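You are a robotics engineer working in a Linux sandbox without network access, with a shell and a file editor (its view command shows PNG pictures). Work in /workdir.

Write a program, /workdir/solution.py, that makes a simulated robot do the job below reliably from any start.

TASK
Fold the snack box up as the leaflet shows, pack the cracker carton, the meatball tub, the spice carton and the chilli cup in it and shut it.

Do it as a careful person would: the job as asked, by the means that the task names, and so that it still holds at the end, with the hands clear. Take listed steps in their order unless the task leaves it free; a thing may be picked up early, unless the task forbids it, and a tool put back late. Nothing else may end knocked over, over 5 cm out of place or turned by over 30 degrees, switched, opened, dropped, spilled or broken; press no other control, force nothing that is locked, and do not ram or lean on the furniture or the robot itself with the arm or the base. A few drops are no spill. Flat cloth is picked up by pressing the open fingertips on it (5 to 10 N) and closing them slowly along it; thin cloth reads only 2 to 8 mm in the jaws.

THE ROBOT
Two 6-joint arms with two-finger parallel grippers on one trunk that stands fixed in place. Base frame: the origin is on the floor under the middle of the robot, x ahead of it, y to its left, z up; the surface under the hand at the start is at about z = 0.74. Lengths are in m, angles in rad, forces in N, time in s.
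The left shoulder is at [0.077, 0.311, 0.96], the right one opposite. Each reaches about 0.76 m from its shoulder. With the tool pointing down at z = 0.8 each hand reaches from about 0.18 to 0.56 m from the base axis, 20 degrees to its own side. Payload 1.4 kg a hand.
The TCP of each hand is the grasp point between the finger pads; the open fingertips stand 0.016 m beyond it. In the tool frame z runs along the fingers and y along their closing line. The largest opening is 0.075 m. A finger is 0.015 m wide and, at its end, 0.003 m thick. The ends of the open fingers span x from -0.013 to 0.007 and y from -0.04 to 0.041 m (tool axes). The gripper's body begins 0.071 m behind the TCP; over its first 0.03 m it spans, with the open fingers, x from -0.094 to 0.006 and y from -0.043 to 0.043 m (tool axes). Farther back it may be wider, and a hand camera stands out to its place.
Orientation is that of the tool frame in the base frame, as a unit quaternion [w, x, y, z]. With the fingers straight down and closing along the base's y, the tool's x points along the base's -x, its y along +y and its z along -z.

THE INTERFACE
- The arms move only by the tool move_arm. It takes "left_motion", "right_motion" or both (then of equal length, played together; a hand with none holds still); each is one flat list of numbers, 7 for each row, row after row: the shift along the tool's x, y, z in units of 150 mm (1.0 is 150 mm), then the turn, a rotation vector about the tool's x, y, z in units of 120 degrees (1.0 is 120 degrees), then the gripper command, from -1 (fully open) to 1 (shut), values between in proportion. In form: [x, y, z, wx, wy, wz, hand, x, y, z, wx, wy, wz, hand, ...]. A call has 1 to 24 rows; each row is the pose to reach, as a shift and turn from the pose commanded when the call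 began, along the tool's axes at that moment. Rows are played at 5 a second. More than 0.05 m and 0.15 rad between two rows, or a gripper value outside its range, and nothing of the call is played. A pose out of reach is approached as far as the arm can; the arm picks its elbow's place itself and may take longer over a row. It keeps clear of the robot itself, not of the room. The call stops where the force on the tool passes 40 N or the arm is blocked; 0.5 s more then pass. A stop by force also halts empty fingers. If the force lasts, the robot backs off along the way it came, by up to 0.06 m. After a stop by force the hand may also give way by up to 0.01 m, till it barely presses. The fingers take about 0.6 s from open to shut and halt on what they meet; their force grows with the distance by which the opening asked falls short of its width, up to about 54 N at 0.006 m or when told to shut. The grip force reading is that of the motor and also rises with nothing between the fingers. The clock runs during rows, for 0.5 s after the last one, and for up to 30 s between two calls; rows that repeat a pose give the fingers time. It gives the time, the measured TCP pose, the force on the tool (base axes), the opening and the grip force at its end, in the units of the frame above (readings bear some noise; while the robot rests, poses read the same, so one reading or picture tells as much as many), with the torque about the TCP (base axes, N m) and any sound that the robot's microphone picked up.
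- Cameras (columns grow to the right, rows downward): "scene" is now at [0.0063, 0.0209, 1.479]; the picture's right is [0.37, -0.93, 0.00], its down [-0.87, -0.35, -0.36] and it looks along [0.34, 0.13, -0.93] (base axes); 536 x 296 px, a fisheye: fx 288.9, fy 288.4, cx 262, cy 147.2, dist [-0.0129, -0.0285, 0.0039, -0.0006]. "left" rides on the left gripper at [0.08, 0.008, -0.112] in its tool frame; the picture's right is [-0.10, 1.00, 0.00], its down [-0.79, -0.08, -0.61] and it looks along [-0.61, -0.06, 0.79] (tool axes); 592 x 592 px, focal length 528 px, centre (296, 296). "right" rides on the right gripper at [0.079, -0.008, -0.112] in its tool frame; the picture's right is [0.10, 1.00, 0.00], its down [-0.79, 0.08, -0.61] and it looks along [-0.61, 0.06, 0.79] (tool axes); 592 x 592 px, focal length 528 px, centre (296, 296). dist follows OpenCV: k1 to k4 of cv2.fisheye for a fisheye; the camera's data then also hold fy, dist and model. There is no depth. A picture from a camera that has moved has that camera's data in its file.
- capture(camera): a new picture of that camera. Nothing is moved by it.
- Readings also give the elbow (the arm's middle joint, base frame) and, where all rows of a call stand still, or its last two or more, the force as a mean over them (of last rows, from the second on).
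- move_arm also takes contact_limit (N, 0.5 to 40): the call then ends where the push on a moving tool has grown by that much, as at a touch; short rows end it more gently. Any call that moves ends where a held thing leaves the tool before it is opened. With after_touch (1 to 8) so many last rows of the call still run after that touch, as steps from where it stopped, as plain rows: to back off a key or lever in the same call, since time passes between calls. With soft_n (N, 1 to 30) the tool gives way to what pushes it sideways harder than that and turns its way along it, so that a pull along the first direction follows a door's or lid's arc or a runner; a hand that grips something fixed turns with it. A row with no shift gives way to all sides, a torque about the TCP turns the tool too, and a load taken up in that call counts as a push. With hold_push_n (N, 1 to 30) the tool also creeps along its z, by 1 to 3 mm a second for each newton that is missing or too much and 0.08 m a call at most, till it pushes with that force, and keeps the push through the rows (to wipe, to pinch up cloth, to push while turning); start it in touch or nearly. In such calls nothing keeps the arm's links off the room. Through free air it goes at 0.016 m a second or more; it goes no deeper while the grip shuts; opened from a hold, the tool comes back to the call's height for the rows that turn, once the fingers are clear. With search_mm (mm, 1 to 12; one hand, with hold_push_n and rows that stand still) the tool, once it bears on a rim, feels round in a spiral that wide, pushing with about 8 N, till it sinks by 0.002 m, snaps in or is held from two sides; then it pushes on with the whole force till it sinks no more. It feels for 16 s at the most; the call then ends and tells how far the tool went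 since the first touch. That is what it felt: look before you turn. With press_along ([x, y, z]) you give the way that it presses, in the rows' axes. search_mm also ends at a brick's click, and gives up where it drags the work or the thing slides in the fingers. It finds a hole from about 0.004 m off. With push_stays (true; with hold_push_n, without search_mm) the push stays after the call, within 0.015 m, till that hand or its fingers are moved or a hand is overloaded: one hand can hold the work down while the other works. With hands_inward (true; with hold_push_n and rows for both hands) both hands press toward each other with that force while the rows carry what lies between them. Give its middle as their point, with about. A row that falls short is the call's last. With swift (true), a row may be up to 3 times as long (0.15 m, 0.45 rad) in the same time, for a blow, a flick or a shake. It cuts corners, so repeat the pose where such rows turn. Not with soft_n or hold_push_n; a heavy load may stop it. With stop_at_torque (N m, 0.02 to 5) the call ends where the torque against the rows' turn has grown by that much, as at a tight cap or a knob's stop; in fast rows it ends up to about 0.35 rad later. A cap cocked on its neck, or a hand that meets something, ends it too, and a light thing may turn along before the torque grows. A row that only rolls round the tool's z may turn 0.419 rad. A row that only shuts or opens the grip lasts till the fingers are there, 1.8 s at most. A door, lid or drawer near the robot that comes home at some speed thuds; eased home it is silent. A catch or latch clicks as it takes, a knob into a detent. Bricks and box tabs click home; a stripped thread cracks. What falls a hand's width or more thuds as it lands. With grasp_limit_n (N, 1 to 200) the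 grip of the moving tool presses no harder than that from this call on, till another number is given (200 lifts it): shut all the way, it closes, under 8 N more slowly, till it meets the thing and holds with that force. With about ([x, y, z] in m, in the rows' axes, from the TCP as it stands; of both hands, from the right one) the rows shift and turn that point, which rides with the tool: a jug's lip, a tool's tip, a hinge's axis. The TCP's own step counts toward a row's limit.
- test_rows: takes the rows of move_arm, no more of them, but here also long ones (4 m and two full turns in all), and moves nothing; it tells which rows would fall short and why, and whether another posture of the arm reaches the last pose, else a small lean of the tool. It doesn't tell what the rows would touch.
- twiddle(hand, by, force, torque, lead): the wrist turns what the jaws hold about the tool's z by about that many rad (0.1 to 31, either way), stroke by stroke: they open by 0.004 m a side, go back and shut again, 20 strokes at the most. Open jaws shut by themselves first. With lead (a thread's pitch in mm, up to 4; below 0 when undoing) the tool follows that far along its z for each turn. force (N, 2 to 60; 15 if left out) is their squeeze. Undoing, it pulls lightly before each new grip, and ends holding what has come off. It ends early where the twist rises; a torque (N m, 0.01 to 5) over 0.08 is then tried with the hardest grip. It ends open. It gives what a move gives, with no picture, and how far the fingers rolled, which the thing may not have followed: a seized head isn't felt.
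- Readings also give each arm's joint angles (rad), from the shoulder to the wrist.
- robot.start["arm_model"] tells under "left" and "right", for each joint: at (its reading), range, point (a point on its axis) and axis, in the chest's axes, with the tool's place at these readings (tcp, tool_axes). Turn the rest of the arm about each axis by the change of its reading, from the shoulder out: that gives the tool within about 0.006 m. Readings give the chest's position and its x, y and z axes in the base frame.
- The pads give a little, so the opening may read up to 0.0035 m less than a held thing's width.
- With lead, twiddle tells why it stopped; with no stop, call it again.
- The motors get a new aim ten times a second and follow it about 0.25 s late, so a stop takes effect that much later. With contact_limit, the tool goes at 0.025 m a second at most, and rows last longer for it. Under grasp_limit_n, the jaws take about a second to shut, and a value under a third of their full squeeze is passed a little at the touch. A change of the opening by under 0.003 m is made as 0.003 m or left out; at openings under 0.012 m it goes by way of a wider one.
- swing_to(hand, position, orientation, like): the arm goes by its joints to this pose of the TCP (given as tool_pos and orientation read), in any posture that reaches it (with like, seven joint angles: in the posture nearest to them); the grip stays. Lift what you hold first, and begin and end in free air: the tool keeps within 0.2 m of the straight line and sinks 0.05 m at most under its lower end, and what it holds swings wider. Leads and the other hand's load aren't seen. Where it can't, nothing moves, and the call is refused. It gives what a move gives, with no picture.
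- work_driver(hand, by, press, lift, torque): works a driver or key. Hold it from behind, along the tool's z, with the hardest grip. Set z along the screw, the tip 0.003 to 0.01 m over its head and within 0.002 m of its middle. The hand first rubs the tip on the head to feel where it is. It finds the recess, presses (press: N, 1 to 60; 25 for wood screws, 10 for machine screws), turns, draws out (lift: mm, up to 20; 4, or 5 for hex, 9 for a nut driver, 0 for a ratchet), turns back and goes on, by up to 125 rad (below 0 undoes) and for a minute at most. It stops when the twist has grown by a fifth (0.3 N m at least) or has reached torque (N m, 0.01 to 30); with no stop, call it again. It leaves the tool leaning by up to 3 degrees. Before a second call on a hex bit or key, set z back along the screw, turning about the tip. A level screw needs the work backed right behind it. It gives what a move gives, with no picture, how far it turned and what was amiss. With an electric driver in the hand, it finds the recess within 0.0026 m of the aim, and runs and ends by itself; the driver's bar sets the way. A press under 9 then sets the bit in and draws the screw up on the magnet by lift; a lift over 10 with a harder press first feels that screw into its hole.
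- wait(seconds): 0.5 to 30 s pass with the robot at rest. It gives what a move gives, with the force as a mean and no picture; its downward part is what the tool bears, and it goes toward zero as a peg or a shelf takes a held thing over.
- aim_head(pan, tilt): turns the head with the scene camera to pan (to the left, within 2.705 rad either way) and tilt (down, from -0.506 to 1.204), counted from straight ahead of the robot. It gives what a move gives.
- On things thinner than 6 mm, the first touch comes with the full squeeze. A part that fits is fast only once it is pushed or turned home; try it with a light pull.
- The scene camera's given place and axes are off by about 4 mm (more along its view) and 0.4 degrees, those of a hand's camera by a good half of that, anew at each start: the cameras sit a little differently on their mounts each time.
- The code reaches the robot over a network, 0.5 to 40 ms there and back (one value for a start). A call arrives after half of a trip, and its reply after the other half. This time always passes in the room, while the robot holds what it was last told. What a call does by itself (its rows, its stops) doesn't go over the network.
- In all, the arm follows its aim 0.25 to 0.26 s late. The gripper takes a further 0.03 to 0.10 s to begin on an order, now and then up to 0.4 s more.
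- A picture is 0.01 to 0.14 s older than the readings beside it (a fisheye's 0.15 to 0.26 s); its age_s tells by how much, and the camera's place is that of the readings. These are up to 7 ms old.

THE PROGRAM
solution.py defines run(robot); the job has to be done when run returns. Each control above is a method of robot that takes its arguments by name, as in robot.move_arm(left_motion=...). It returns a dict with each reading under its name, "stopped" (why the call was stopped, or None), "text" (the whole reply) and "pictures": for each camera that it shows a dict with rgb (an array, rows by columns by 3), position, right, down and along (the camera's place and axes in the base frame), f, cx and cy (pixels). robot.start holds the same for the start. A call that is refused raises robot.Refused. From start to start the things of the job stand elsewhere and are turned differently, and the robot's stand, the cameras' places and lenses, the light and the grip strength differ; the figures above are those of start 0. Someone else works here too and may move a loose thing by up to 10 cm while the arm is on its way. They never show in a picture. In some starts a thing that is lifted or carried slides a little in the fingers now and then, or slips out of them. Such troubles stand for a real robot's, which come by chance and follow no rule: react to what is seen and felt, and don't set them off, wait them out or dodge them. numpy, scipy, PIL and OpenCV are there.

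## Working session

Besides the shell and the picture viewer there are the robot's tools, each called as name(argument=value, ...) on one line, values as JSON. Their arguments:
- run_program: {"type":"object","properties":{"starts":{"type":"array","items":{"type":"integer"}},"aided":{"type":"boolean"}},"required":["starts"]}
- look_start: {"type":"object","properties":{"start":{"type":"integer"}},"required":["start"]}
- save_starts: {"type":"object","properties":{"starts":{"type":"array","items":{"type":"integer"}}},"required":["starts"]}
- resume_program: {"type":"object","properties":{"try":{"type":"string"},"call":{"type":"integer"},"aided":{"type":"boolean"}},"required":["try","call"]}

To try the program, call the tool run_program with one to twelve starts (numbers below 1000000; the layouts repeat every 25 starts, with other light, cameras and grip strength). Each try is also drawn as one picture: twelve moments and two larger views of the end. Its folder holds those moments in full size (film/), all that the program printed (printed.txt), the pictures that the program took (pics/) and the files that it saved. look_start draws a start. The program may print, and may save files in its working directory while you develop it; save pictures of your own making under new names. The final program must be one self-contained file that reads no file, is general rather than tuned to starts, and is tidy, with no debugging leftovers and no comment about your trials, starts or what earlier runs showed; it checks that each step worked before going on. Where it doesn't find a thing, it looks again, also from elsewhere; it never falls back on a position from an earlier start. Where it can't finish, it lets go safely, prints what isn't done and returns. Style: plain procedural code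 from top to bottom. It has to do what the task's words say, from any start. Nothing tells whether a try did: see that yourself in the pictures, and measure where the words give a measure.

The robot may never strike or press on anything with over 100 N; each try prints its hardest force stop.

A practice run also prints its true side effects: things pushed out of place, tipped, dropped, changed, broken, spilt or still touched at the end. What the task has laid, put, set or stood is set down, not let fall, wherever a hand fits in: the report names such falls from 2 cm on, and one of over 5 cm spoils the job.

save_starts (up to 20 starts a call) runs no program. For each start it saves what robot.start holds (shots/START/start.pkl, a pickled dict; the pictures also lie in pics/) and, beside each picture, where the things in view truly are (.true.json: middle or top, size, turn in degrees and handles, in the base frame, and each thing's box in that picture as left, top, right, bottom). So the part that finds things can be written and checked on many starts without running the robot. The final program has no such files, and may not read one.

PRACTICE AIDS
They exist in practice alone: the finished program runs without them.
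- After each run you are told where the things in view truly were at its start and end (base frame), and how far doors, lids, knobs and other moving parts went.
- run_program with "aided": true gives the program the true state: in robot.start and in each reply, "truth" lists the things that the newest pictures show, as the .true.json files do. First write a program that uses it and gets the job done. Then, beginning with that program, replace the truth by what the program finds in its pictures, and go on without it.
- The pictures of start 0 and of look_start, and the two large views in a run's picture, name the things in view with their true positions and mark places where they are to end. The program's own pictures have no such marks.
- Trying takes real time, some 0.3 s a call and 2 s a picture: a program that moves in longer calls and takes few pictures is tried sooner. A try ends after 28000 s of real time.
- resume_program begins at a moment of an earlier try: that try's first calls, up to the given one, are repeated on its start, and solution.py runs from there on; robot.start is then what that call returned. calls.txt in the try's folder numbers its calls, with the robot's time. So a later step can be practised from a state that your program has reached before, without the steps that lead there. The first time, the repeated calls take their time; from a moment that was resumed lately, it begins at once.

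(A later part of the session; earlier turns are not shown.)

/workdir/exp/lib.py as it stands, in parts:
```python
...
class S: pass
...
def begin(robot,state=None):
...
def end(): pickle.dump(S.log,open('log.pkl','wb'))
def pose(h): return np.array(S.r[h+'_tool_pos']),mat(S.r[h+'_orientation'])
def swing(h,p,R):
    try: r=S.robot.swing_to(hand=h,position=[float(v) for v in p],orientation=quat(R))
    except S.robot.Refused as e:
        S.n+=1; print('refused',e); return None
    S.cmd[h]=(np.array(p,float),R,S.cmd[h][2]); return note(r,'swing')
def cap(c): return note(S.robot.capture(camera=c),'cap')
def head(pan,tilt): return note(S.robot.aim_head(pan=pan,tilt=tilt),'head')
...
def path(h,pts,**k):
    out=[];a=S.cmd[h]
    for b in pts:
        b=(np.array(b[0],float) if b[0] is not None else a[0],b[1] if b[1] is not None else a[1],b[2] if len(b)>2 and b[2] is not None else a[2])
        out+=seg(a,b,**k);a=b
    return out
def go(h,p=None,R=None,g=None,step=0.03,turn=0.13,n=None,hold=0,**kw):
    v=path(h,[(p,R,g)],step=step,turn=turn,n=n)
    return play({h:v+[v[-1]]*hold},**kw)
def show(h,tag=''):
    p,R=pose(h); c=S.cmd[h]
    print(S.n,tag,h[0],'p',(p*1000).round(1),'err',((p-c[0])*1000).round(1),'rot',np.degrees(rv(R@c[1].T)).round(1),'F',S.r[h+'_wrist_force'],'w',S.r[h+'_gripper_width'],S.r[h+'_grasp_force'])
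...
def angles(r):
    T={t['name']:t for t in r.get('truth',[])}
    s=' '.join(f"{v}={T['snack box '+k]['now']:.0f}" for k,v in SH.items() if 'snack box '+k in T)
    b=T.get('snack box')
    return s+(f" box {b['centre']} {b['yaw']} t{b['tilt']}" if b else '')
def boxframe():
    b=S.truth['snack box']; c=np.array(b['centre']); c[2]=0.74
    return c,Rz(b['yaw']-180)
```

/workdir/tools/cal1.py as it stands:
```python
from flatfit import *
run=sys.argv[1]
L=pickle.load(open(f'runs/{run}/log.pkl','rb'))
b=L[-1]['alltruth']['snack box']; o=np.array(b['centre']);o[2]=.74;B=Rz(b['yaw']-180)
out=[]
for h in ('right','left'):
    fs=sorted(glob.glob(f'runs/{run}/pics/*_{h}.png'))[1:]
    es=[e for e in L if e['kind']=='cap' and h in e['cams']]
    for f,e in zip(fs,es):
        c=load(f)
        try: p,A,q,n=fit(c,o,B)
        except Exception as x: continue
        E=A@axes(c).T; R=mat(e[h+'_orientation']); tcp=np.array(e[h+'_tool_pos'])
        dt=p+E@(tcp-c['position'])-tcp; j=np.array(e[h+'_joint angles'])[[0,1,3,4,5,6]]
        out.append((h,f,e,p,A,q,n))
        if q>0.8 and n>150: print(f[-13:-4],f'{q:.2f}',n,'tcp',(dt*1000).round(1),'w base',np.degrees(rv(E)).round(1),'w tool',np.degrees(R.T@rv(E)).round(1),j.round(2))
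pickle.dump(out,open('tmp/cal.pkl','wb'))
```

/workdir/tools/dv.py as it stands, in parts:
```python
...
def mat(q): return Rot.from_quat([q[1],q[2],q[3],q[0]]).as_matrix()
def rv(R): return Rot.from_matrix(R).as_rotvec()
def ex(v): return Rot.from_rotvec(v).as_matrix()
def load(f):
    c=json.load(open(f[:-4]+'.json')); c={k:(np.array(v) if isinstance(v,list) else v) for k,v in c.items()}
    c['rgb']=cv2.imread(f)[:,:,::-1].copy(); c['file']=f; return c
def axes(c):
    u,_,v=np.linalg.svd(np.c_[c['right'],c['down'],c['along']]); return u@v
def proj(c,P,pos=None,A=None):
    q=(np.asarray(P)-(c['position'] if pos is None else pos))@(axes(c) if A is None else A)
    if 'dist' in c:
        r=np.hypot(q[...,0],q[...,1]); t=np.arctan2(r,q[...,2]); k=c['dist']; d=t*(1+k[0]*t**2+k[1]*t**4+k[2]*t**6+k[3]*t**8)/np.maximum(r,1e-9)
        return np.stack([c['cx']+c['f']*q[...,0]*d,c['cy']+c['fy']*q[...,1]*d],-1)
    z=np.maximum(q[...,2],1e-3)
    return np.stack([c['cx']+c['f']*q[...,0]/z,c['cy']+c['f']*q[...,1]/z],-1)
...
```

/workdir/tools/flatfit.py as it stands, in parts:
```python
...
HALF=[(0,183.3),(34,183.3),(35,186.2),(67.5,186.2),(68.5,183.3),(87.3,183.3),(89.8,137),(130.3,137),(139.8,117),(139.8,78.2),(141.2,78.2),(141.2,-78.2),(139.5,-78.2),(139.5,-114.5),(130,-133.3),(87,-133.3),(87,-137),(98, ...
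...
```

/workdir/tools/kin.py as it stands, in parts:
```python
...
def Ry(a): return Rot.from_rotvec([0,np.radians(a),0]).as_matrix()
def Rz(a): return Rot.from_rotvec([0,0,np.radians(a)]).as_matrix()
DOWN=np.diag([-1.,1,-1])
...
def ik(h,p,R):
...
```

```bash
cd /workdir; sed -i "s/    es=\[e for e in L if e\['kind'\]=='cap' and h in e\['cams'\]\]/    es=[L[i-1] for i,e in enumerate(L) if e['kind']=='cap' and h in e['cams']]/" tools/cal1.py; python3 -c "
import pickle
L=pickle.load(open('runs/007_start4/log.pkl','rb')); print(L[5]['text'], L[5].keys())"; python3 tools/cal1.py 007_start4
```

```text
taken dict_keys(['stopped', 'text', 'taken', 'truth', 'cams', 'n', 'kind', 'cmd', 'alltruth'])
006_right 0.95 329 tcp [ 2.1 -9.8 -8.3] w base [-0.9  4.3 -0.5] w tool [-4.1 -1.3  1.2] [ 0.36 -0.12  2.37  0.51  1.46 -1.78]
009_right 0.91 189 tcp [-4.8  2.7 -3.4] w base [-1.   1.  -1.9] w tool [0.4 1.6 1.7] [ 0.22  0.65  1.58  1.08  1.79 -0.  ]
019_right 0.91 342 tcp [  3.5 -12.   -5.7] w base [-1.1  3.  -0.8] w tool [ 2.5  2.2 -0.2] [0.63 0.79 1.31 1.06 1.89 1.1 ]
024_right 0.86 603 tcp [-0.5  2.5 -6.7] w base [ 0.5  3.4 -0.9] w tool [-0.1  2.8  2.2] [-0.   -0.23  2.64  0.48  1.18  0.06]
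026_right 0.95 220 tcp [-4.  -7.1 -8.6] w base [-1.6  2.7 -2. ] w tool [1.  3.3 1.4] [0.39 1.06 0.83 1.45 1.78 0.26]
029_right 0.87 293 tcp [ -5.8  -0.6 -15.1] w base [-1.7 -0.2 -3.2] w tool [1.6 2.9 1.6] [ 0.53  0.32  2.22  0.4   2.34 -0.24]
031_right 0.87 236 tcp [-7.7  4.4 -7.1] w base [ 1.1  3.  -1.7] w tool [1.8 2.8 1.5] [0.02 0.01 2.41 0.31 1.76 0.66]
034_right 0.98 217 tcp [ 2.5 -8.4 -4.1] w base [-1.6  2.3 -1.9] w tool [-0.4  3.1  1.4] [ 0.61  0.68  1.42  1.13  1.76 -0.06]
036_right 0.99 326 tcp [ 2.  -5.  -2.2] w base [-1.   2.4 -1.3] w tool [1.2 1.8 1.9] [0.37 0.89 1.   1.46 1.3  0.67]
038_right 0.85 260 tcp [-1.4 -3.7 -7. ] w base [-1.8  1.2 -2.2] w tool [1.7 2.5 0.7] [0.65 0.72 1.6  0.8  2.16 0.35]
041_right 0.88 292 tcp [ 1.7 -7.8 -1.3] w base [-0.8  2.6 -1.5] w tool [2.3 2.  0.6] [0.55 0.36 1.89 1.11 1.82 1.19]
043_right 0.97 561 tcp [  6.2 -15.5 -12.2] w base [-2.   2.5 -0.7] w tool [ 3.1  1.1 -0.3] [0.9  0.14 2.45 0.25 1.91 1.38]
045_right 0.86 310 tcp [-3.4 -7.2 -1.4] w base [-1.6  2.5 -1.7] w tool [0.1 2.6 2.3] [ 0.47  0.5   1.74  0.87  1.37 -0.11]
048_right 0.98 179 tcp [-0.4 -4.6 -8.5] w base [-1.2  3.6 -2.1] w tool [0.6 4.  1.3] [0.52 0.11 2.5  0.16 1.8  0.12]
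050_right 0.94 301 tcp [-3.4 -3.2 -1.9] w base [-0.5  2.5 -1.7] w tool [-0.   1.8  2.4] [0.27 0.38 1.95 0.84 1.23 0.11]
052_right 0.90 225 tcp [ 1.4 -4.2 -3. ] w base [3.  6.  0.1] w tool [-2.3  6.2 -0.7] [-0.05  0.32  2.11  0.4   1.8   0.04]
055_right 0.91 575 tcp [-0.3  7.7 -4.8] w base [ 1.5  3.1 -1. ] w tool [-1.1  2.4  2.4] [-0.28 -0.25  2.51  0.72  1.13 -0.29]
064_right 0.81 386 tcp [11.   2.3  6. ] w base [2.7 4.6 0.3] w tool [-3.9  3.7  0.3] [-0.4   0.66  1.62  1.24  1.4  -0.7 ]
072_right 0.90 319 tcp [ -0.8 -13.4  -6.6] w base [-0.5  1.8 -1.2] w tool [-0.7  2.1  0.4] [0.64 0.18 1.98 1.05 1.95 0.02]
/080_left 0.91 392 tcp [-0.3  8.9 -0.4] w base [0.  3.9 0.2] w tool [ 3.1 -1.4 -1.9] [ 0.68  0.43  1.87  0.49  1.26 -1.28]
/083_left 0.94 335 tcp [  1.8  10.4 -10.1] w base [ 1.4  2.9 -1. ] w tool [-2.9  1.6  0.2] [ 0.94  0.4   2.4  -0.38  1.74  1.65]
/085_left 0.98 271 tcp [3.8 8.9 1.1] w base [1.  4.9 0.6] w tool [ 2.1  4.2 -1.8] [0.82 0.66 1.34 0.74 1.55 0.09]
/088_left 0.88 232 tcp [ 2.6 11.6 -9.3] w base [1.3 3.8 0.3] w tool [ 3.8  1.  -1.1] [ 1.08  0.71  1.56  0.37  1.75 -0.7 ]
/090_left 0.96 365 tcp [-3.5  7.7  0.8] w base [0.8 2.4 0.4] w tool [-1.5  1.5 -1.4] [0.71 0.82 1.03 1.12 1.2  1.21]
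/093_left 0.99 323 tcp [2.3 7.9 1. ] w base [0.1 4.  0.2] w tool [-2.   2.8 -2.1] [0.54 0.69 1.55 0.54 1.19 1.16]
/095_left 0.88 349 tcp [ 0.5 14.6 -8.2] w base [ 1.6  3.7 -0.1] w tool [ 3.3  2.1 -0.9] [ 1.15  0.63  1.54  0.52  1.64 -0.33]
/098_left 0.92 465 tcp [1.8 9.7 2.7] w base [-0.1  3.3 -0.7] w tool [-0.5  2.3 -2.5] [ 0.5   0.54  2.18 -0.15  0.67  1.09]
/100_left 0.93 369 tcp [5.1 6.6 4.8] w base [-0.2  3.8  0.6] w tool [ 0.   2.7 -2.7] [0.47 0.96 1.15 0.86 0.91 0.73]
/103_left 0.93 316 tcp [ 4.4 10.1 -9.5] w base [ 1.1  4.7 -0. ] w tool [ 4.7 -0.8  0. ] [ 0.96  0.86  1.35  0.56  1.89 -1.06]
/105_left 0.97 324 tcp [-1.6  9.3 -3.9] w base [ 0.3  3.3 -0.6] w tool [ 1.7 -2.5 -1.5] [ 0.7   0.24  2.41 -0.13  1.21 -1.88]
/109_left 0.84 292 tcp [ -2.6   5.7 -14.7] w base [1.6 3.4 0.1] w tool [ 3.4 -0.2 -1.4] [ 1.06  0.99  0.92  0.67  1.51 -1.09]
/114_left 0.84 332 tcp [ 0.6 11.7  0.2] w base [1.4 3.2 0.5] w tool [ 1.1  3.2 -1.1] [0.94 1.15 0.44 1.45 1.43 0.21]
/116_left 0.91 319 tcp [ 0.1 12.5 -0.1] w base [1.  3.3 0.5] w tool [ 1.7  2.9 -1.1] [0.94 1.22 0.32 1.5  1.44 0.12]
```

```bash
cd /workdir; cat >> tools/kin.py <<'E'
PT=np.array([[0.06,0,-0.0409],[0.08,0,0],[0.08,0,0.264],[0.325,0,0.324],[0.399,0,0.324],[0.4344,0,0.324]])
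def chain(h,q):
    """joint points, axes, tcp, R in base frame"""
    s=1 if h=='left' else -1
    AX=np.array([[0,0,-s],[0,1,0],[0,1,0],[0,1,0],[0,0,s],[-s,0,0]],float)
    d=np.asarray(q)-[0,0,np.pi/2,0,np.pi/2,0]
    R=np.eye(3);t=np.array([0,0.3*s,0.96]);P=[];A=[];F=[]
    for i in range(6):
        P.append(R@PT[i]+t);A.append(R@AX[i])
        R=R@Rot.from_rotvec(AX[i]*d[i]).as_matrix(); t=P[-1]-R@PT[i]; F.append((R,t))
    return np.array(P),np.array(A),R@np.array([0.5654,0,0.28])+t,R@np.array([[0,0,1],[0,1,0],[-1,0,0.]]),F
MASS=[(0,(0.06,0,0)),(1.47,(0.08,0,0.13)),(0.98,(0.20,0,0.32)),(0.47,(0.38,0,0.375)),(0.40,(0.40,0,0.324)),(0.6,(0.48,0,0.315))]
def gravity(h,q):
    P,A,p,R,F=chain(h,q)
    C=[F[i][0]@np.array(MASS[i][1])+F[i][1] for i in range(6)]
    return np.array([sum(A[j]@np.cross(C[i]-P[j],[0,0,-9.81*MASS[i][0]]) for i in range(j,6)) for j in range(6)])
E
cat > tools/edgefit.py <<'E'
from flatfit import *
def segs():
    pts=HALF+[(-x,y) for x,y in HALF[::-1]]
    pts=[p for i,p in enumerate(pts) if p!=pts[i-1]]
    E=[(a,b) for a,b in zip(pts,pts[1:]+pts[:1]) if not (abs(a[0])<88 and abs(b[0])<88 and a[0]==b[0] and -140<a[1]<-130)]
    E=[(a,b) for a,b in E if not (a[1]==b[1] and a[1] in(137,-133.3))]
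    for s in(1,-1):
        for a,b in [((95.5,137),(130.3,137)),((130,-133.3),(95,-133.3)),((32,76.4),(69,76.4))[::-1],((69,72),(32,72))[::-1],((32,72),(32,76.4))[::-1],((69,76.4),(69,72))[::-1]]:
            E.append((a,b) if s==1 else((-b[0],b[1]),(-a[0],a[1])))
    P=[];N=[]
    for a,b in E:
        a=np.array(a,float);b=np.array(b,float);l=np.linalg.norm(b-a)
        if l<4: continue
        n=max(1,int((l-3)/2.5)); d=(b-a)/l
        for t in (np.arange(n)+.5)/n: P.append(a+d*(1.5+t*(l-3)));N.append([-d[1],d[0]])
    P=np.array(P)/1000;return np.c_[P,np.full(len(P),.002)],np.c_[N,np.zeros(len(P))]
MP,MN=segs()
def measure(c,o,B,p,A,rng):
    im=cv2.GaussianBlur(c['rgb'].astype(np.float32),(0,0),0.8); f=im[...,0]-im[...,2]; dark=(cv2.GaussianBlur(im.max(2),(0,0),2)<75)
    dark=cv2.dilate(cv2.morphologyEx(dark.astype(np.uint8),cv2.MORPH_OPEN,np.ones((7,7))),np.ones((15,15)))
    P=MP@B.T+o; uv=proj(c,P,p,A); n=proj(c,P+MN@B.T*1e-3,p,A)-uv; t=proj(c,P+np.cross([0,0,1],MN@B.T)*1e-3,p,A)-uv
    t/=np.linalg.norm(t,axis=1,keepdims=True)+1e-12; m=np.c_[-t[:,1],t[:,0]]; m*=np.sign((m*n).sum(1))[:,None]
    ok=(uv.min(1)>rng+3)&(uv.max(1)<589-rng)&((P-p)@A[:,2]>0.05); P,uv,m,t=P[ok],uv[ok],m[ok],t[ok]
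    ok=dark[uv[:,1].astype(int),uv[:,0].astype(int)]==0; P,uv,m,t=P[ok],uv[ok],m[ok],t[ok]
    s=np.arange(-rng-1,rng+1.1,.5); q=uv[:,None]+m[:,None]*s[None,:,None]-.5
    v=sum(map_coordinates(f,[q[...,1]+k*t[:,1:],q[...,0]+k*t[:,:1]],order=1) for k in(-1.5,0,1.5))/3
    g=v[:,:-2]-v[:,2:]; i=np.clip(g.argmax(1),1,g.shape[1]-2); r=np.arange(len(g)); a,b,d=g[r,i-1],g[r,i],g[r,i+1]
    off=s[1:-1][i]+.5*np.clip(.5*(a-d)/np.minimum(a-2*b+d,-1e-3),-1,1); ok=b>6
    return P[ok],(uv+m*off[:,None])[ok],m[ok]
def rho(e,sc): return np.sign(e)*sc*np.sqrt(np.log1p((e/sc)**2))
E
cat > tools/cal2.py <<'E'
from edgefit import *
data=pickle.load(open('tmp/cal.pkl','rb')); o=np.array([0.3916,-0.1868,0.74]);B=Rz(0.2)
out={}
for h in('right','left'):
    V=[]
    for hh,f,e,p,A,q,n in data:
        if hh!=h: continue
        c=load(f); R=mat(e[h+'_orientation']); R=R; tcp=np.array(e[h+'_tool_pos'])
        j=np.array(e[h+'_joint angles'])[[0,1,3,4,5,6]]; P,AX,p2,R2,_=chain(h,j)
        V.append(dict(c=c,j=j,P=P,AX=AX,R=R,tcp=tcp,tau=gravity(h,j),p=p,A=A,good=q>0.85 and n>200,e=e,A0=axes(c),d=p2-tcp))
    def model(x,v):
        dq=x[:6]+v['tau']*x[6:12]*0.01; p=v['c']['position'].copy();A=v['A0']
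        E=ex(v['R']@x[15:18]); p=p+v['R']@x[12:15]; A=E@A
        for i in range(5,-1,-1):
            E=ex(v['AX'][i]*dq[i]); p=v['P'][i]+E@(p-v['P'][i]); A=E@A
        return p+x[18:21],A
    sig=np.array([.03]*6+[1]*6+[.003]*3+[.004]*3+[.005]*3)
    def r0(x):
        r=[]
        for v in V:
            if v['good']: p,A=model(x,v); r+=[*((p-v['p'])/.004),*(rv(A@v['A'].T)/.015)]
        return np.r_[rho(np.array(r),1),x/sig]
    x=least_squares(r0,np.zeros(21),x_scale=sig).x
    for rng in(16,10,6,5):
        for v in V: v['m']=measure(v['c'],o,B,*model(x,v),rng)
        def r1(x): return np.r_[np.concatenate([rho(((proj(v['c'],v['m'][0],*model(x,v))-v['m'][1])*v['m'][2]).sum(1),2) for v in V])*.2,x/sig]
        x=least_squares(r1,x,x_scale=sig).x
    print(h,'off',np.degrees(x[:6]),'k',x[6:12],'cam',x[12:15]*1000,np.degrees(x[15:18]),'base',x[18:]*1000); out[h]=x
    for v in V:
        p0,A0=model(x,v); piv=p0+A0@np.array([0,0,.137]); y=np.zeros(6)
        def P(y): E=ex(y[3:]); return piv+E@(p0-piv)+y[:3],E@A0
        for rng in (8,4):
            m=measure(v['c'],o,B,*P(y),rng)
            def r2(y): return np.r_[rho(((proj(v['c'],m[0],*P(y))-m[1])*m[2]).sum(1),1),y[:3]/.003,y[3:]/.01]
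            e0=r2(0*y)[:-6]; y=least_squares(r2,y).x
        e=r2(y)[:-6]
        print(v['c']['file'][-13:-4],len(e),f'{np.median(abs(e0)):.2f} {np.median(abs(e)):.2f}',(y[:3]*1000).round(1),np.degrees(y[3:]).round(2),v['tau'][1:].round(1))
pickle.dump(out,open('tmp/cal4.pkl','wb'))
E
python3 tools/cal2.py
```

```text
right off [-0.242 -1.389  1.014  2.91  -0.853  0.542] k [0.    0.123 0.045 1.577 2.734 0.803] cam [ 0.05  -0.097  3.365] [-0.075  0.022  0.026] base [17.279 -2.157 -2.981]
006_right 216 0.71 0.28 [ 2.5 -1.   3.8] [-0.65  0.31  0.19] [4.3 5.3 0.8 0.  0. ]
009_right 66 1.02 0.13 [ 1.6  2.7 -0.6] [-0.19 -0.07  0.38] [ 9.5  4.5 -0.1 -0.1  0. ]
011_right 185 1.01 0.13 [-0.2  1.1 -1.8] [-0.49  0.35 -0.  ] [ 7.6  4.6 -0.2 -0.  -0. ]
014_right 258 0.95 0.52 [ 0.7  0.3 -0.2] [-0.03 -0.12 -0.61] [ 9.2  4.6 -0.1 -0.1  0. ]
017_right 152 0.75 0.31 [-0.9  3.2  1.8] [-1.08  0.    0.23] [ 8.2  5.1  0.5 -0.2  0. ]
019_right 146 0.70 0.18 [-0.2  0.8 -1.6] [-0.33 -0.34 -0.19] [10.8  4.9  0.2 -0.1  0. ]
022_right 140 0.68 0.60 [-9.2  4.7  5.7] [ 0.07 -0.14 -0.43] [ 7.6  4.   0.1 -0.3  0. ]
024_right 314 0.49 0.22 [0.2 0.2 0.7] [-0.26  0.07  0.15] [ 2.9  4.7  0.5  0.2 -0. ]
026_right 19 0.66 0.10 [-6.2 -0.3 -0.1] [ 0.16  0.59 -0.43] [12.   4.8 -0.1 -0.1  0. ]
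029_right 158 1.09 0.45 [-11.    4.9   3.7] [-0.21 -0.95 -0.8 ] [ 6.8  4.3  0.5 -0.3  0. ]
031_right 117 0.90 0.35 [-9.7  5.7  4.4] [ 0.23 -0.58 -0.64] [ 5.   4.9  0.8 -0.1 -0. ]
034_right 148 1.08 0.15 [ 1.3  0.8 -1.6] [-0.19 -0.47 -0.33] [10.   4.8  0.1 -0.1  0. ]
036_right 180 0.39 0.18 [-0.1 -0.4 -1.9] [ 0.1  -0.34  0.11] [11.2  4.8 -0.1  0.2 -0. ]
038_right 106 0.42 0.23 [ 0.4 -0.5 -1.1] [ 0.05 -0.31  0.38] [10.   4.6  0.2 -0.3  0. ]
041_right 255 0.79 0.42 [ 0.5  1.3 -3.8] [-0.71  0.18  0.  ] [ 7.3  4.4 -0.1 -0.1  0. ]
043_right 280 0.77 0.14 [ 0.3  0.2 -1.6] [-0.24 -0.15 -0.02] [ 5.4  4.3  0.7 -0.1 -0. ]
045_right 170 1.05 0.31 [-2.1  2.4  2. ] [-1.23 -0.54 -0.19] [ 8.7  4.8  0.2  0.1 -0. ]
048_right 125 0.27 0.14 [ 0.4  1.3 -0.8] [-0.2  -0.2  -0.43] [ 5.2  4.3  0.7 -0.1  0. ]
050_right 175 0.74 0.22 [-1.2  1.2  1.3] [-0.64 -0.46 -0.09] [ 7.5  4.5  0.2  0.2 -0. ]
052_right 83 1.26 0.18 [-0.5  2.4  1.6] [-0.17  1.01  0.43] [ 7.3  4.8  0.6 -0.1  0. ]
055_right 340 0.41 0.22 [-0.3  2.2 -0.4] [-0.16 -0.11 -0.06] [ 2.9  4.9  0.4  0.2 -0. ]
057_right 209 0.47 0.28 [0.6 0.2 5.1] [-1.17  0.12  0.2 ] [ 6.3  4.6  0.2  0.1 -0. ]
059_right 207 0.61 0.19 [ 0.2 -0.4  4.7] [-0.45  0.26  0.14] [ 4.3  5.   0.2 -0.   0. ]
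062_right 133 1.65 0.39 [-9.1 -1.7  4.3] [ 0.6  -0.89 -0.51] [ 4.5  4.   1.2 -0.2  0. ]
064_right 126 0.92 0.19 [-1.   1.5  3. ] [-0.57  0.08 -0.  ] [ 9.1  4.1 -0.4  0.  -0. ]
067_right 60 0.40 0.18 [ 0.  -0.9  0.9] [-0.07 -0.02 -0.04] [11.4  4.7 -0.  -0.3 -0. ]
069_right 152 0.71 0.38 [ 0.2  0.9 -7.2] [ 0.55 -1.03  0.04] [ 4.   4.9  0.4 -0.   0. ]
072_right 218 1.18 0.30 [-1.4  1.1 -1.2] [-0.   -0.62 -0.43] [ 6.3  4.8  0.1 -0.2  0. ]
074_right 154 1.08 0.39 [ 1.5  0.7 -6.5] [ 0.49 -0.96 -0.14] [ 3.   5.1  0.6 -0.   0. ]
076_right 193 1.24 0.34 [ 9.3  1.7 -1.2] [-0.7   1.14 -1.3 ] [ 4.1  4.9  0.5 -0.1  0. ]
left off [-0.925  0.135 -0.519  2.708 -2.574  0.268] k [-0.     0.108 -0.045  1.189  0.174  0.225] cam [-2.002 -1.308 -0.761] [-0.248  0.134  0.006] base [7.464 2.101 0.407]
/080_left 303 0.52 0.51 [1.3 0.3 1. ] [ 0.1   0.02 -0.11] [8.6 5.2 0.7 0.1 0. ]
/083_left 204 1.07 0.19 [-1.3  0.4 -2.8] [-0.31 -0.98 -0.15] [ 7.3  4.1  1.2 -0.  -0. ]
/085_left 217 1.22 0.18 [ 2.4  0.8 -2.6] [-0.51 -0.29 -0.13] [10.6  5.6  0.7  0.  -0. ]
/088_left 195 1.14 0.15 [ 4.6 -0.8 -4.8] [-0.81  0.26 -0.2 ] [10.7  5.3  0.9 -0.1  0. ]
/090_left 212 0.51 0.35 [-6.1 -0.6 -2. ] [ 0.22 -1.5  -0.03] [11.4  5.3  0.5  0.2 -0. ]
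/093_left 162 0.31 0.11 [-0.7 -0.7 -1.5] [ 0.24 -0.69  0.07] [10.5  5.2  0.7  0.2 -0. ]
/095_left 266 1.51 0.43 [-1.1  1.1 -2.4] [-0.19  0.48  0.16] [10.3  5.4  0.8 -0.   0. ]
/098_left 350 0.93 0.32 [-4.   0.7 -0.8] [ 0.09 -0.79  0.24] [ 8.3  4.   0.8  0.3 -0. ]
/100_left 192 1.26 0.20 [-0.  -0.9 -0.5] [ 0.08 -0.69  0.03] [11.9  5.2  0.4  0.3 -0. ]
/103_left 124 0.64 0.16 [ 1.7 -1.1 -1.9] [ 0.13  0.16 -0.07] [11.6  5.3  0.7 -0.2  0. ]
/105_left 221 0.85 0.53 [-1.6 -0.7  0.1] [ 0.07 -0.1   0.15] [6.5 4.5 1.  0.1 0. ]
/107_left 131 1.35 0.28 [ 1.1 -5.1 -6.4] [-1.02 -0.09 -0.82] [12.4  5.5  1.2 -0.1  0. ]
/109_left 214 1.40 0.31 [ -2.   -6.8 -11.1] [-1.34 -0.16 -0.27] [12.7  5.8  1.  -0.   0. ]
/112_left 147 1.40 0.88 [-1.5 -0.5 -1.7] [ 0.29 -0.32  0.31] [10.7  5.3  0.9 -0.2  0. ]
/114_left 231 0.63 0.39 [-1.3 -0.7 -0.3] [ 0.54 -0.63 -0.36] [12.5  5.   0.3  0.1 -0. ]
/116_left 261 0.88 0.29 [-2.1 -0.1 -0.9] [-0.11 -0.63 -0.15] [12.7  5.   0.3  0.1 -0. ]
```

```bash
cd /workdir; cat > exp/e2.py <<'E'
import sys; sys.path.insert(0,'/workdir/exp')
from lib import *
def run(robot):
    begin(robot)
    try:
        PL=([0.25,0.5,1.0],Rz(45)@Ry(-15)@DOWN);PR=([0.2,-0.6,1.0],Rz(-65)@Ry(-15)@DOWN)
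        swing('left',*PL)
        swing('right',[0.36,-0.12,0.86],Rz(30)@DOWN)
        RL=Rz(-60)@Ry(-62)@DOWN
        swing('left',[0.30,0.0,0.90],RL)
        for a,g in((30,0.075),(30,0),(-60,0.0),(-60,0.075),(120,0.075),(120,0.0),(75,0.0)):
            go('right',R=Rz(a)@DOWN,g=g,hold=3); show('right'); cap('left')
        for g in(0.0,0.02,0.04,0.075):
            go('right',g=g,hold=4); show('right'); cap('right')
    finally: end()
E
cp exp/e2.py solution.py
```

```text
(no output)
```

run_program(starts=[4])

```text
start 4: the program ran to its end; ended at 31 s after 26 calls; force stops 0; side effects: none; picture: runs/008_start4/film.png
truly, at the start (base frame, m): snack box middle [0.392, -0.187, 0.741], turned -180.0 degrees; cracker carton middle [0.344, 0.103, 0.761], turned 144.0 degrees; snack box inside top [0.392, -0.189, 0.743], turned -180.0 degrees; meatball tub middle [0.513, 0.233, 0.762], turned 144.0 degrees; spice carton middle [0.437, 0.128, 0.76], turned 144.0 degrees; chilli cup middle [0.414, 0.225, 0.761], turned 144.0 degrees; snack box right front ear middle [0.275, -0.08, 0.741], turned to -0.0 degrees (shut 90.0, open 0.0); snack box right side middle [0.275, -0.187, 0.741], turned to 0.0 degrees (shut 90.0, open 0.0); goods board middle [0.426, 0.173, 0.746], turned 144.0 degrees; snack box front wall middle [0.391, -0.081, 0.741], turned to -0.0 degrees (shut 90.0, open 0.0); snack box wall top middle [0.391, -0.053, 0.741], turned to -0.0 degrees (shut 90.0, open 0.0); snack box inner wall middle [0.391, -0.025, 0.741], turned to -0.0 degrees (shut 90.0, open 0.0); snack box right back ear middle [0.276, -0.293, 0.741], turned to 0.0 degrees (shut 90.0, open 0.0); snack box back wall middle [0.392, -0.293, 0.741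], turned to -0.0 degrees (shut 90.0, open 0.0); snack box left front ear middle [0.507, -0.079, 0.741], turned to -0.0 degrees (shut 90.0, open 0.0); snack box left side middle [0.508, -0.186, 0.741], turned to 0.0 degrees (shut 90.0, open 0.0)
truly, at the end (base frame, m): snack box middle [0.392, -0.187, 0.741], turned -180.0 degrees; cracker carton middle [0.344, 0.103, 0.761], turned 144.0 degrees; snack box inside top [0.392, -0.189, 0.743], turned -180.0 degrees; meatball tub middle [0.513, 0.233, 0.762], turned 144.0 degrees; spice carton middle [0.437, 0.128, 0.76], turned 144.0 degrees; snack box front wall middle [0.391, -0.081, 0.741], turned to -0.0 degrees (shut 90.0, open 0.0); snack box wall top middle [0.391, -0.053, 0.741], turned to -0.0 degrees (shut 90.0, open 0.0); snack box right front ear middle [0.275, -0.08, 0.741], turned to -0.0 degrees (shut 90.0, open 0.0); snack box right side middle [0.275, -0.187, 0.741], turned to 0.0 degrees (shut 90.0, open 0.0); snack box inner wall middle [0.391, -0.025, 0.741], turned to -0.0 degrees (shut 90.0, open 0.0); snack box left front ear middle [0.507, -0.079, 0.741], turned to -0.0 degrees (shut 90.0, open 0.0); snack box left side middle [0.508, -0.186, 0.741], turned to 0.0 degrees (shut 90.0, open 0.0); snack box back wall middle [0.392, -0.293, 0.741], turned to -0.0 degrees (shut 90.0, open 0.0); snack box right back ear middle [0.276, -0.293, 0.741], turned to 0.0 degrees (shut 90.0, open 0.0); goods board middle [0.426, 0.173, 0.746], turned 144.0 degrees; snack box left back ear middle [0.508, -0.292, 0.741], turned to 0.0 degrees (shut 90.0, open 0.0)
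truly, parts that move: snack box right front ear turns from 90 (shut) to 0 (open) degrees: -0 at the start, -0 to -0 on the way, -0 at the end; snack box right side turns from 90 (shut) to 0 (open) degrees: 0 at the start, 0 to 0 on the way, 0 at the end; snack box front wall turns from 90 (shut) to 0 (open) degrees: -0 at the start, -0 to -0 on the way, -0 at the end; snack box wall top turns from 90 (shut) to 0 (open) degrees: -0 at the start, -0 to -0 on the way, -0 at the end; snack box inner wall turns from 90 (shut) to 0 (open) degrees: -0 at the start, -0 to -0 on the way, -0 at the end; snack box right back ear turns from 90 (shut) to 0 (open) degrees: 0 at the start, 0 to 0 on the way, 0 at the end; snack box back wall turns from 90 (shut) to 0 (open) degrees: -0 at the start, -0 to -0 on the way, -0 at the end; snack box left front ear turns from 90 (shut) to 0 (open) degrees: -0 at the start, -0 to -0 on the way, -0 at the end
```

```bash
cd /workdir; cat runs/008_start4/log.txt | cut -c1-150; python3 -c "
import cv2,numpy as np,glob
fs=sorted(glob.glob('runs/008_start4/pics/*_left.png'))[1:7]
ims=[cv2.imread(f)[::-1,::-1] for f in fs]
ims=[(255*(i/255.)**0.55).astype(np.uint8) for i in ims]
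cv2.imwrite('tmp/a.png',np.vstack([np.hstack(ims[:3]),np.hstack(ims[3:])]))"
```

```text
4  r p [ 356.5 -120.   860.3] err [-3.5  0.   0.3] rot [ 0.1  0.5 -0.1] F [-3.4, -1.0, 0.0] w 0.075 0.1
6  r p [ 358. -120.  861.] err [-2.  0.  1.] rot [0.1 0.3 0. ] F [-2.4, -1.3, -0.3] w 0.0 40.1
8  r p [ 360.3 -119.9  857. ] err [ 0.3  0.1 -3. ] rot [-0.1  0.6  0.3] F [2.9, 1.2, -0.3] w 0.0 39.9
10  r p [ 358.5 -120.8  857. ] err [-1.5 -0.8 -3. ] rot [-0.2  0.5  0.3] F [0.8, 0.4, -1.0] w 0.0748 0.1
13  r p [ 360.  -120.5  857.7] err [ 0.  -0.5 -2.3] rot [-0.3  0.3 -0.7] F [2.8, 1.3, -0.4] w 0.0748 0.1
15  r p [ 359.5 -120.5  857.7] err [-0.5 -0.5 -2.3] rot [-0.1  0.2 -0.3] F [2.5, 1.7, 0.1] w 0.0 38.1
17  r p [ 358.5 -120.   861.4] err [-1.5  0.   1.4] rot [ 0.2 -0.3  0.7] F [-3.1, -2.1, 0.0] w 0.0 38.5
19  r p [ 358.6 -120.   861.4] err [-1.4  0.   1.4] rot [ 0.2 -0.3  0.7] F [-3.5, -2.3, -0.8] w 0.0 38.4
21  r p [ 358.4 -119.9  861.2] err [-1.6  0.1  1.2] rot [ 0.1 -0.2  0.6] F [-3.3, -2.3, -1.5] w 0.0199 0.1
23  r p [ 358.6 -119.8  861.3] err [-1.4  0.2  1.3] rot [ 0.1 -0.2  0.5] F [-1.1, -0.8, -0.7] w 0.04 0.2
25  r p [ 358.8 -119.8  861.5] err [-1.2  0.2  1.5] rot [ 0.1 -0.2  0.5] F [-0.5, 0.6, 0.4] w 0.075 0.1
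```

View /workdir/tmp/a.png

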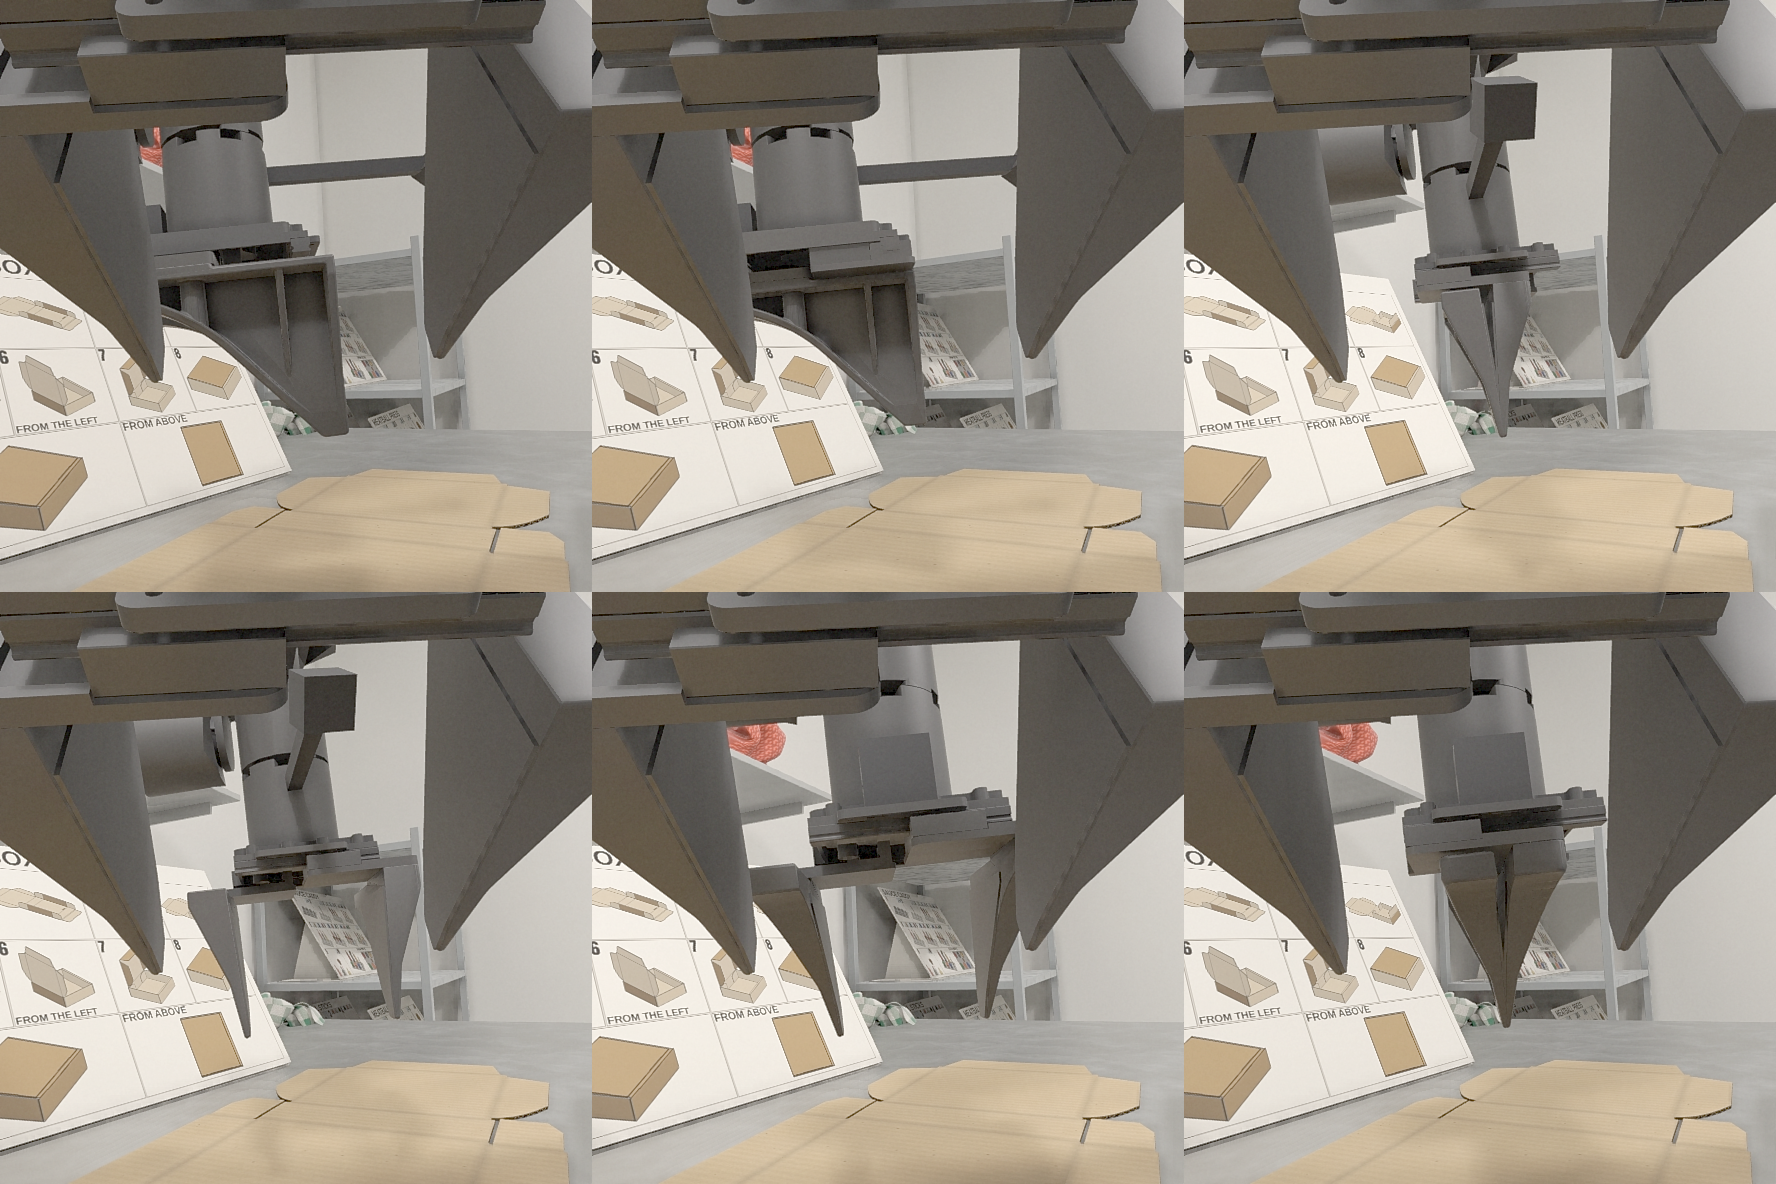

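```bash
cd /workdir
cat >> exp/lib.py <<'E'
CAL=pickle.load(open('/workdir/tmp/cal4.pkl','rb'))
def truepose(h,p,R):
    q=ik(h,p,R); x=CAL[h]; P,AX,_,_,_=chain(h,q); dq=x[:6]+gravity(h,q)*x[6:12]*0.01
    for i in range(5,-1,-1):
        E=ex(AX[i]*dq[i]); p=P[i]+E@(p-P[i]); R=E@R
    return p+x[18:21],R
def tocmd(h,p,R):
    pc,Rc=np.array(p,float),R
    for _ in range(3):
        a,A=truepose(h,pc,Rc); pc=pc+p-a; Rc=R@A.T@Rc
    return pc,Rc
def tipcmd(h,tip,R,g,side=0):
    """tip: mm in box frame, R in box frame; side: which finger's inner tip edge (+1: +y finger)"""
    Rb=S.B@R; p=S.o+S.B@np.array(tip)/1000-Rb@np.array([0,side*g/2,0.016])
    p,Rb=tocmd(h,p,Rb); return p+S.adj.get(h,0),Rb,g
S.adj={}
def tipnow(h,side=0):
    p,R=truepose(h,*pose(h)); return (p+R@np.array([0,side*S.r[h+'_gripper_width']/2,0.016])-S.o)@S.B*1000
def tgo(h,tip,R,g,side=0,**k):
    p,R,g=tipcmd(h,tip,R,g,side); return go(h,p,R,g,**k)
def rep(h,tag='',side=0):
    p,R=pose(h); c=S.cmd[h]
    print(S.n,tag,h[0],'tip',tipnow(h,side).round(1),'err',((p-c[0])@S.B*1000).round(1),'F',S.r[h+'_wrist_force'],'w %.1f'%(S.r[h+'_gripper_width']*1000),S.r[h+'_grasp_force'],'|',angles(S.r))
PL=([0.25,0.5,1.0],Rz(45)@Ry(-15)@DOWN);PR=([0.2,-0.6,1.0],Rz(-65)@Ry(-15)@DOWN)
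E
cat > exp/e3.py <<'E'
import sys; sys.path.insert(0,'/workdir/exp')
from lib import *
def run(robot):
    begin(robot)
    try:
        swing('left',*PL);swing('right',*PR)
        head(-0.4,1.1);cap('scene'); S.o,S.B=boxframe()
        RL=Rz(-55)@Ry(-35)@DOWN
        swing('left',*tipcmd('left',[20,20,80],RL,0)[:2]); tgo('left',[20,20,30],RL,0); rep('left')
        for z in (10,5,0,-5,-10,-15,-20): tgo('left',[20,20,z],RL,0); rep('left',z)
        R=Rz(0)@Ry(-30)@Rz(90)@DOWN
        swing('right',*tipcmd('right',[-155,-20,80],R,0)[:2]); tgo('right',[-155,-20,30],R,0); rep('right')
        for z in (10,5,0,-5,-10): tgo('right',[-155,-20,z],R,0); rep('right',z)
        cap('right')
        for x in (-150,-145,-140,-135,-130,-125): tgo('right',[x,-20,-10],R,0); rep('right',x)
        cap('right')
        for x,z in ((-125,-5),(-125,0),(-125,5),(-125,10),(-123,15),(-120,20),(-115,25)): tgo('right',[x,-20,z],R,0); rep('right',(x,z))
        cap('right');cap('scene');cap('left')
    finally: end()
E
cp exp/e3.py solution.py
```

```text
(no output)
```

run_program(starts=[4], aided=true)

```text
start 4: the program ran to its end; ended at 30 s after 38 calls; force stops 0; side effects: snack box is still touched; picture: runs/009_start4/film.png
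truly, at the start (base frame, m): snack box middle [0.392, -0.187, 0.741], turned -180.0 degrees; cracker carton middle [0.344, 0.103, 0.761], turned 144.0 degrees; snack box inside top [0.392, -0.189, 0.743], turned -180.0 degrees; meatball tub middle [0.513, 0.233, 0.762], turned 144.0 degrees; spice carton middle [0.437, 0.128, 0.76], turned 144.0 degrees; chilli cup middle [0.414, 0.225, 0.761], turned 144.0 degrees; snack box right front ear middle [0.275, -0.08, 0.741], turned to -0.0 degrees (shut 90.0, open 0.0); snack box right side middle [0.275, -0.187, 0.741], turned to 0.0 degrees (shut 90.0, open 0.0); goods board middle [0.426, 0.173, 0.746], turned 144.0 degrees; snack box front wall middle [0.391, -0.081, 0.741], turned to -0.0 degrees (shut 90.0, open 0.0); snack box wall top middle [0.391, -0.053, 0.741], turned to -0.0 degrees (shut 90.0, open 0.0); snack box inner wall middle [0.391, -0.025, 0.741], turned to -0.0 degrees (shut 90.0, open 0.0); snack box right back ear middle [0.276, -0.293, 0.741], turned to 0.0 degrees (shut 90.0, open 0.0); snack box back wall middle [0.392, -0.293, 0.741], turned to -0.0 degrees (shut 90.0, open 0.0); snack box left front ear middle [0.507, -0.079, 0.741], turned to -0.0 degrees (shut 90.0, open 0.0); snack box left side middle [0.508, -0.186, 0.741], turned to 0.0 degrees (shut 90.0, open 0.0)
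truly, at the end (base frame, m): snack box middle [0.395, -0.191, 0.741], turned 180.0 degrees; cracker carton middle [0.344, 0.103, 0.761], turned 144.0 degrees; snack box inside top [0.395, -0.193, 0.743], turned 180.0 degrees; meatball tub middle [0.513, 0.233, 0.762], turned 144.0 degrees; snack box front wall middle [0.395, -0.085, 0.742], turned to 0.0 degrees (shut 90.0, open 0.0); snack box left side middle [0.511, -0.192, 0.742], turned to 0.0 degrees (shut 90.0, open 0.0); snack box wall top middle [0.395, -0.057, 0.742], turned to -0.0 degrees (shut 90.0, open 0.0); snack box back wall middle [0.395, -0.298, 0.741], turned to 0.0 degrees (shut 90.0, open 0.0); snack box right side middle [0.279, -0.191, 0.742], turned to 0.0 degrees (shut 90.0, open 0.0); snack box inner wall middle [0.395, -0.03, 0.742], turned to -0.0 degrees (shut 90.0, open 0.0); snack box right lid wing middle [0.289, -0.402, 0.742], turned to 0.0 degrees (shut 90.0, open 0.0); snack box right front ear middle [0.279, -0.084, 0.742], turned to 0.0 degrees (shut 90.0, open 0.0); snack box left back ear middle [0.511, -0.297, 0.742], turned to 0.0 degrees (shut 90.0, open 0.0); snack box right back ear middle [0.279, -0.297, 0.742], turned to 0.0 degrees (shut 90.0, open 0.0); snack box lid middle [0.395, -0.399, 0.741], turned to -0.0 degrees (shut 90.0, open 0.0); snack box lid flap middle [0.395, -0.495, 0.741], turned to 0.0 degrees (shut 90.0, open 0.0)
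truly, parts that move: snack box right front ear turns from 90 (shut) to 0 (open) degrees: -0 at the start, -0 to -0 on the way, 0 at the end; snack box right side turns from 90 (shut) to 0 (open) degrees: 0 at the start, 0 to 0 on the way, 0 at the end; snack box front wall turns from 90 (shut) to 0 (open) degrees: -0 at the start, -0 to -0 on the way, 0 at the end; snack box wall top turns from 90 (shut) to 0 (open) degrees: -0 at the start, -0 to -0 on the way, -0 at the end; snack box inner wall turns from 90 (shut) to 0 (open) degrees: -0 at the start, -0 to -0 on the way, -0 at the end; snack box right back ear turns from 90 (shut) to 0 (open) degrees: 0 at the start, 0 to 0 on the way, 0 at the end; snack box back wall turns from 90 (shut) to 0 (open) degrees: -0 at the start, -0 to -0 on the way, 0 at the end; snack box left front ear turns from 90 (shut) to 0 (open) degrees: -0 at the start, -0 to -0 on the way, 0 at the end
```

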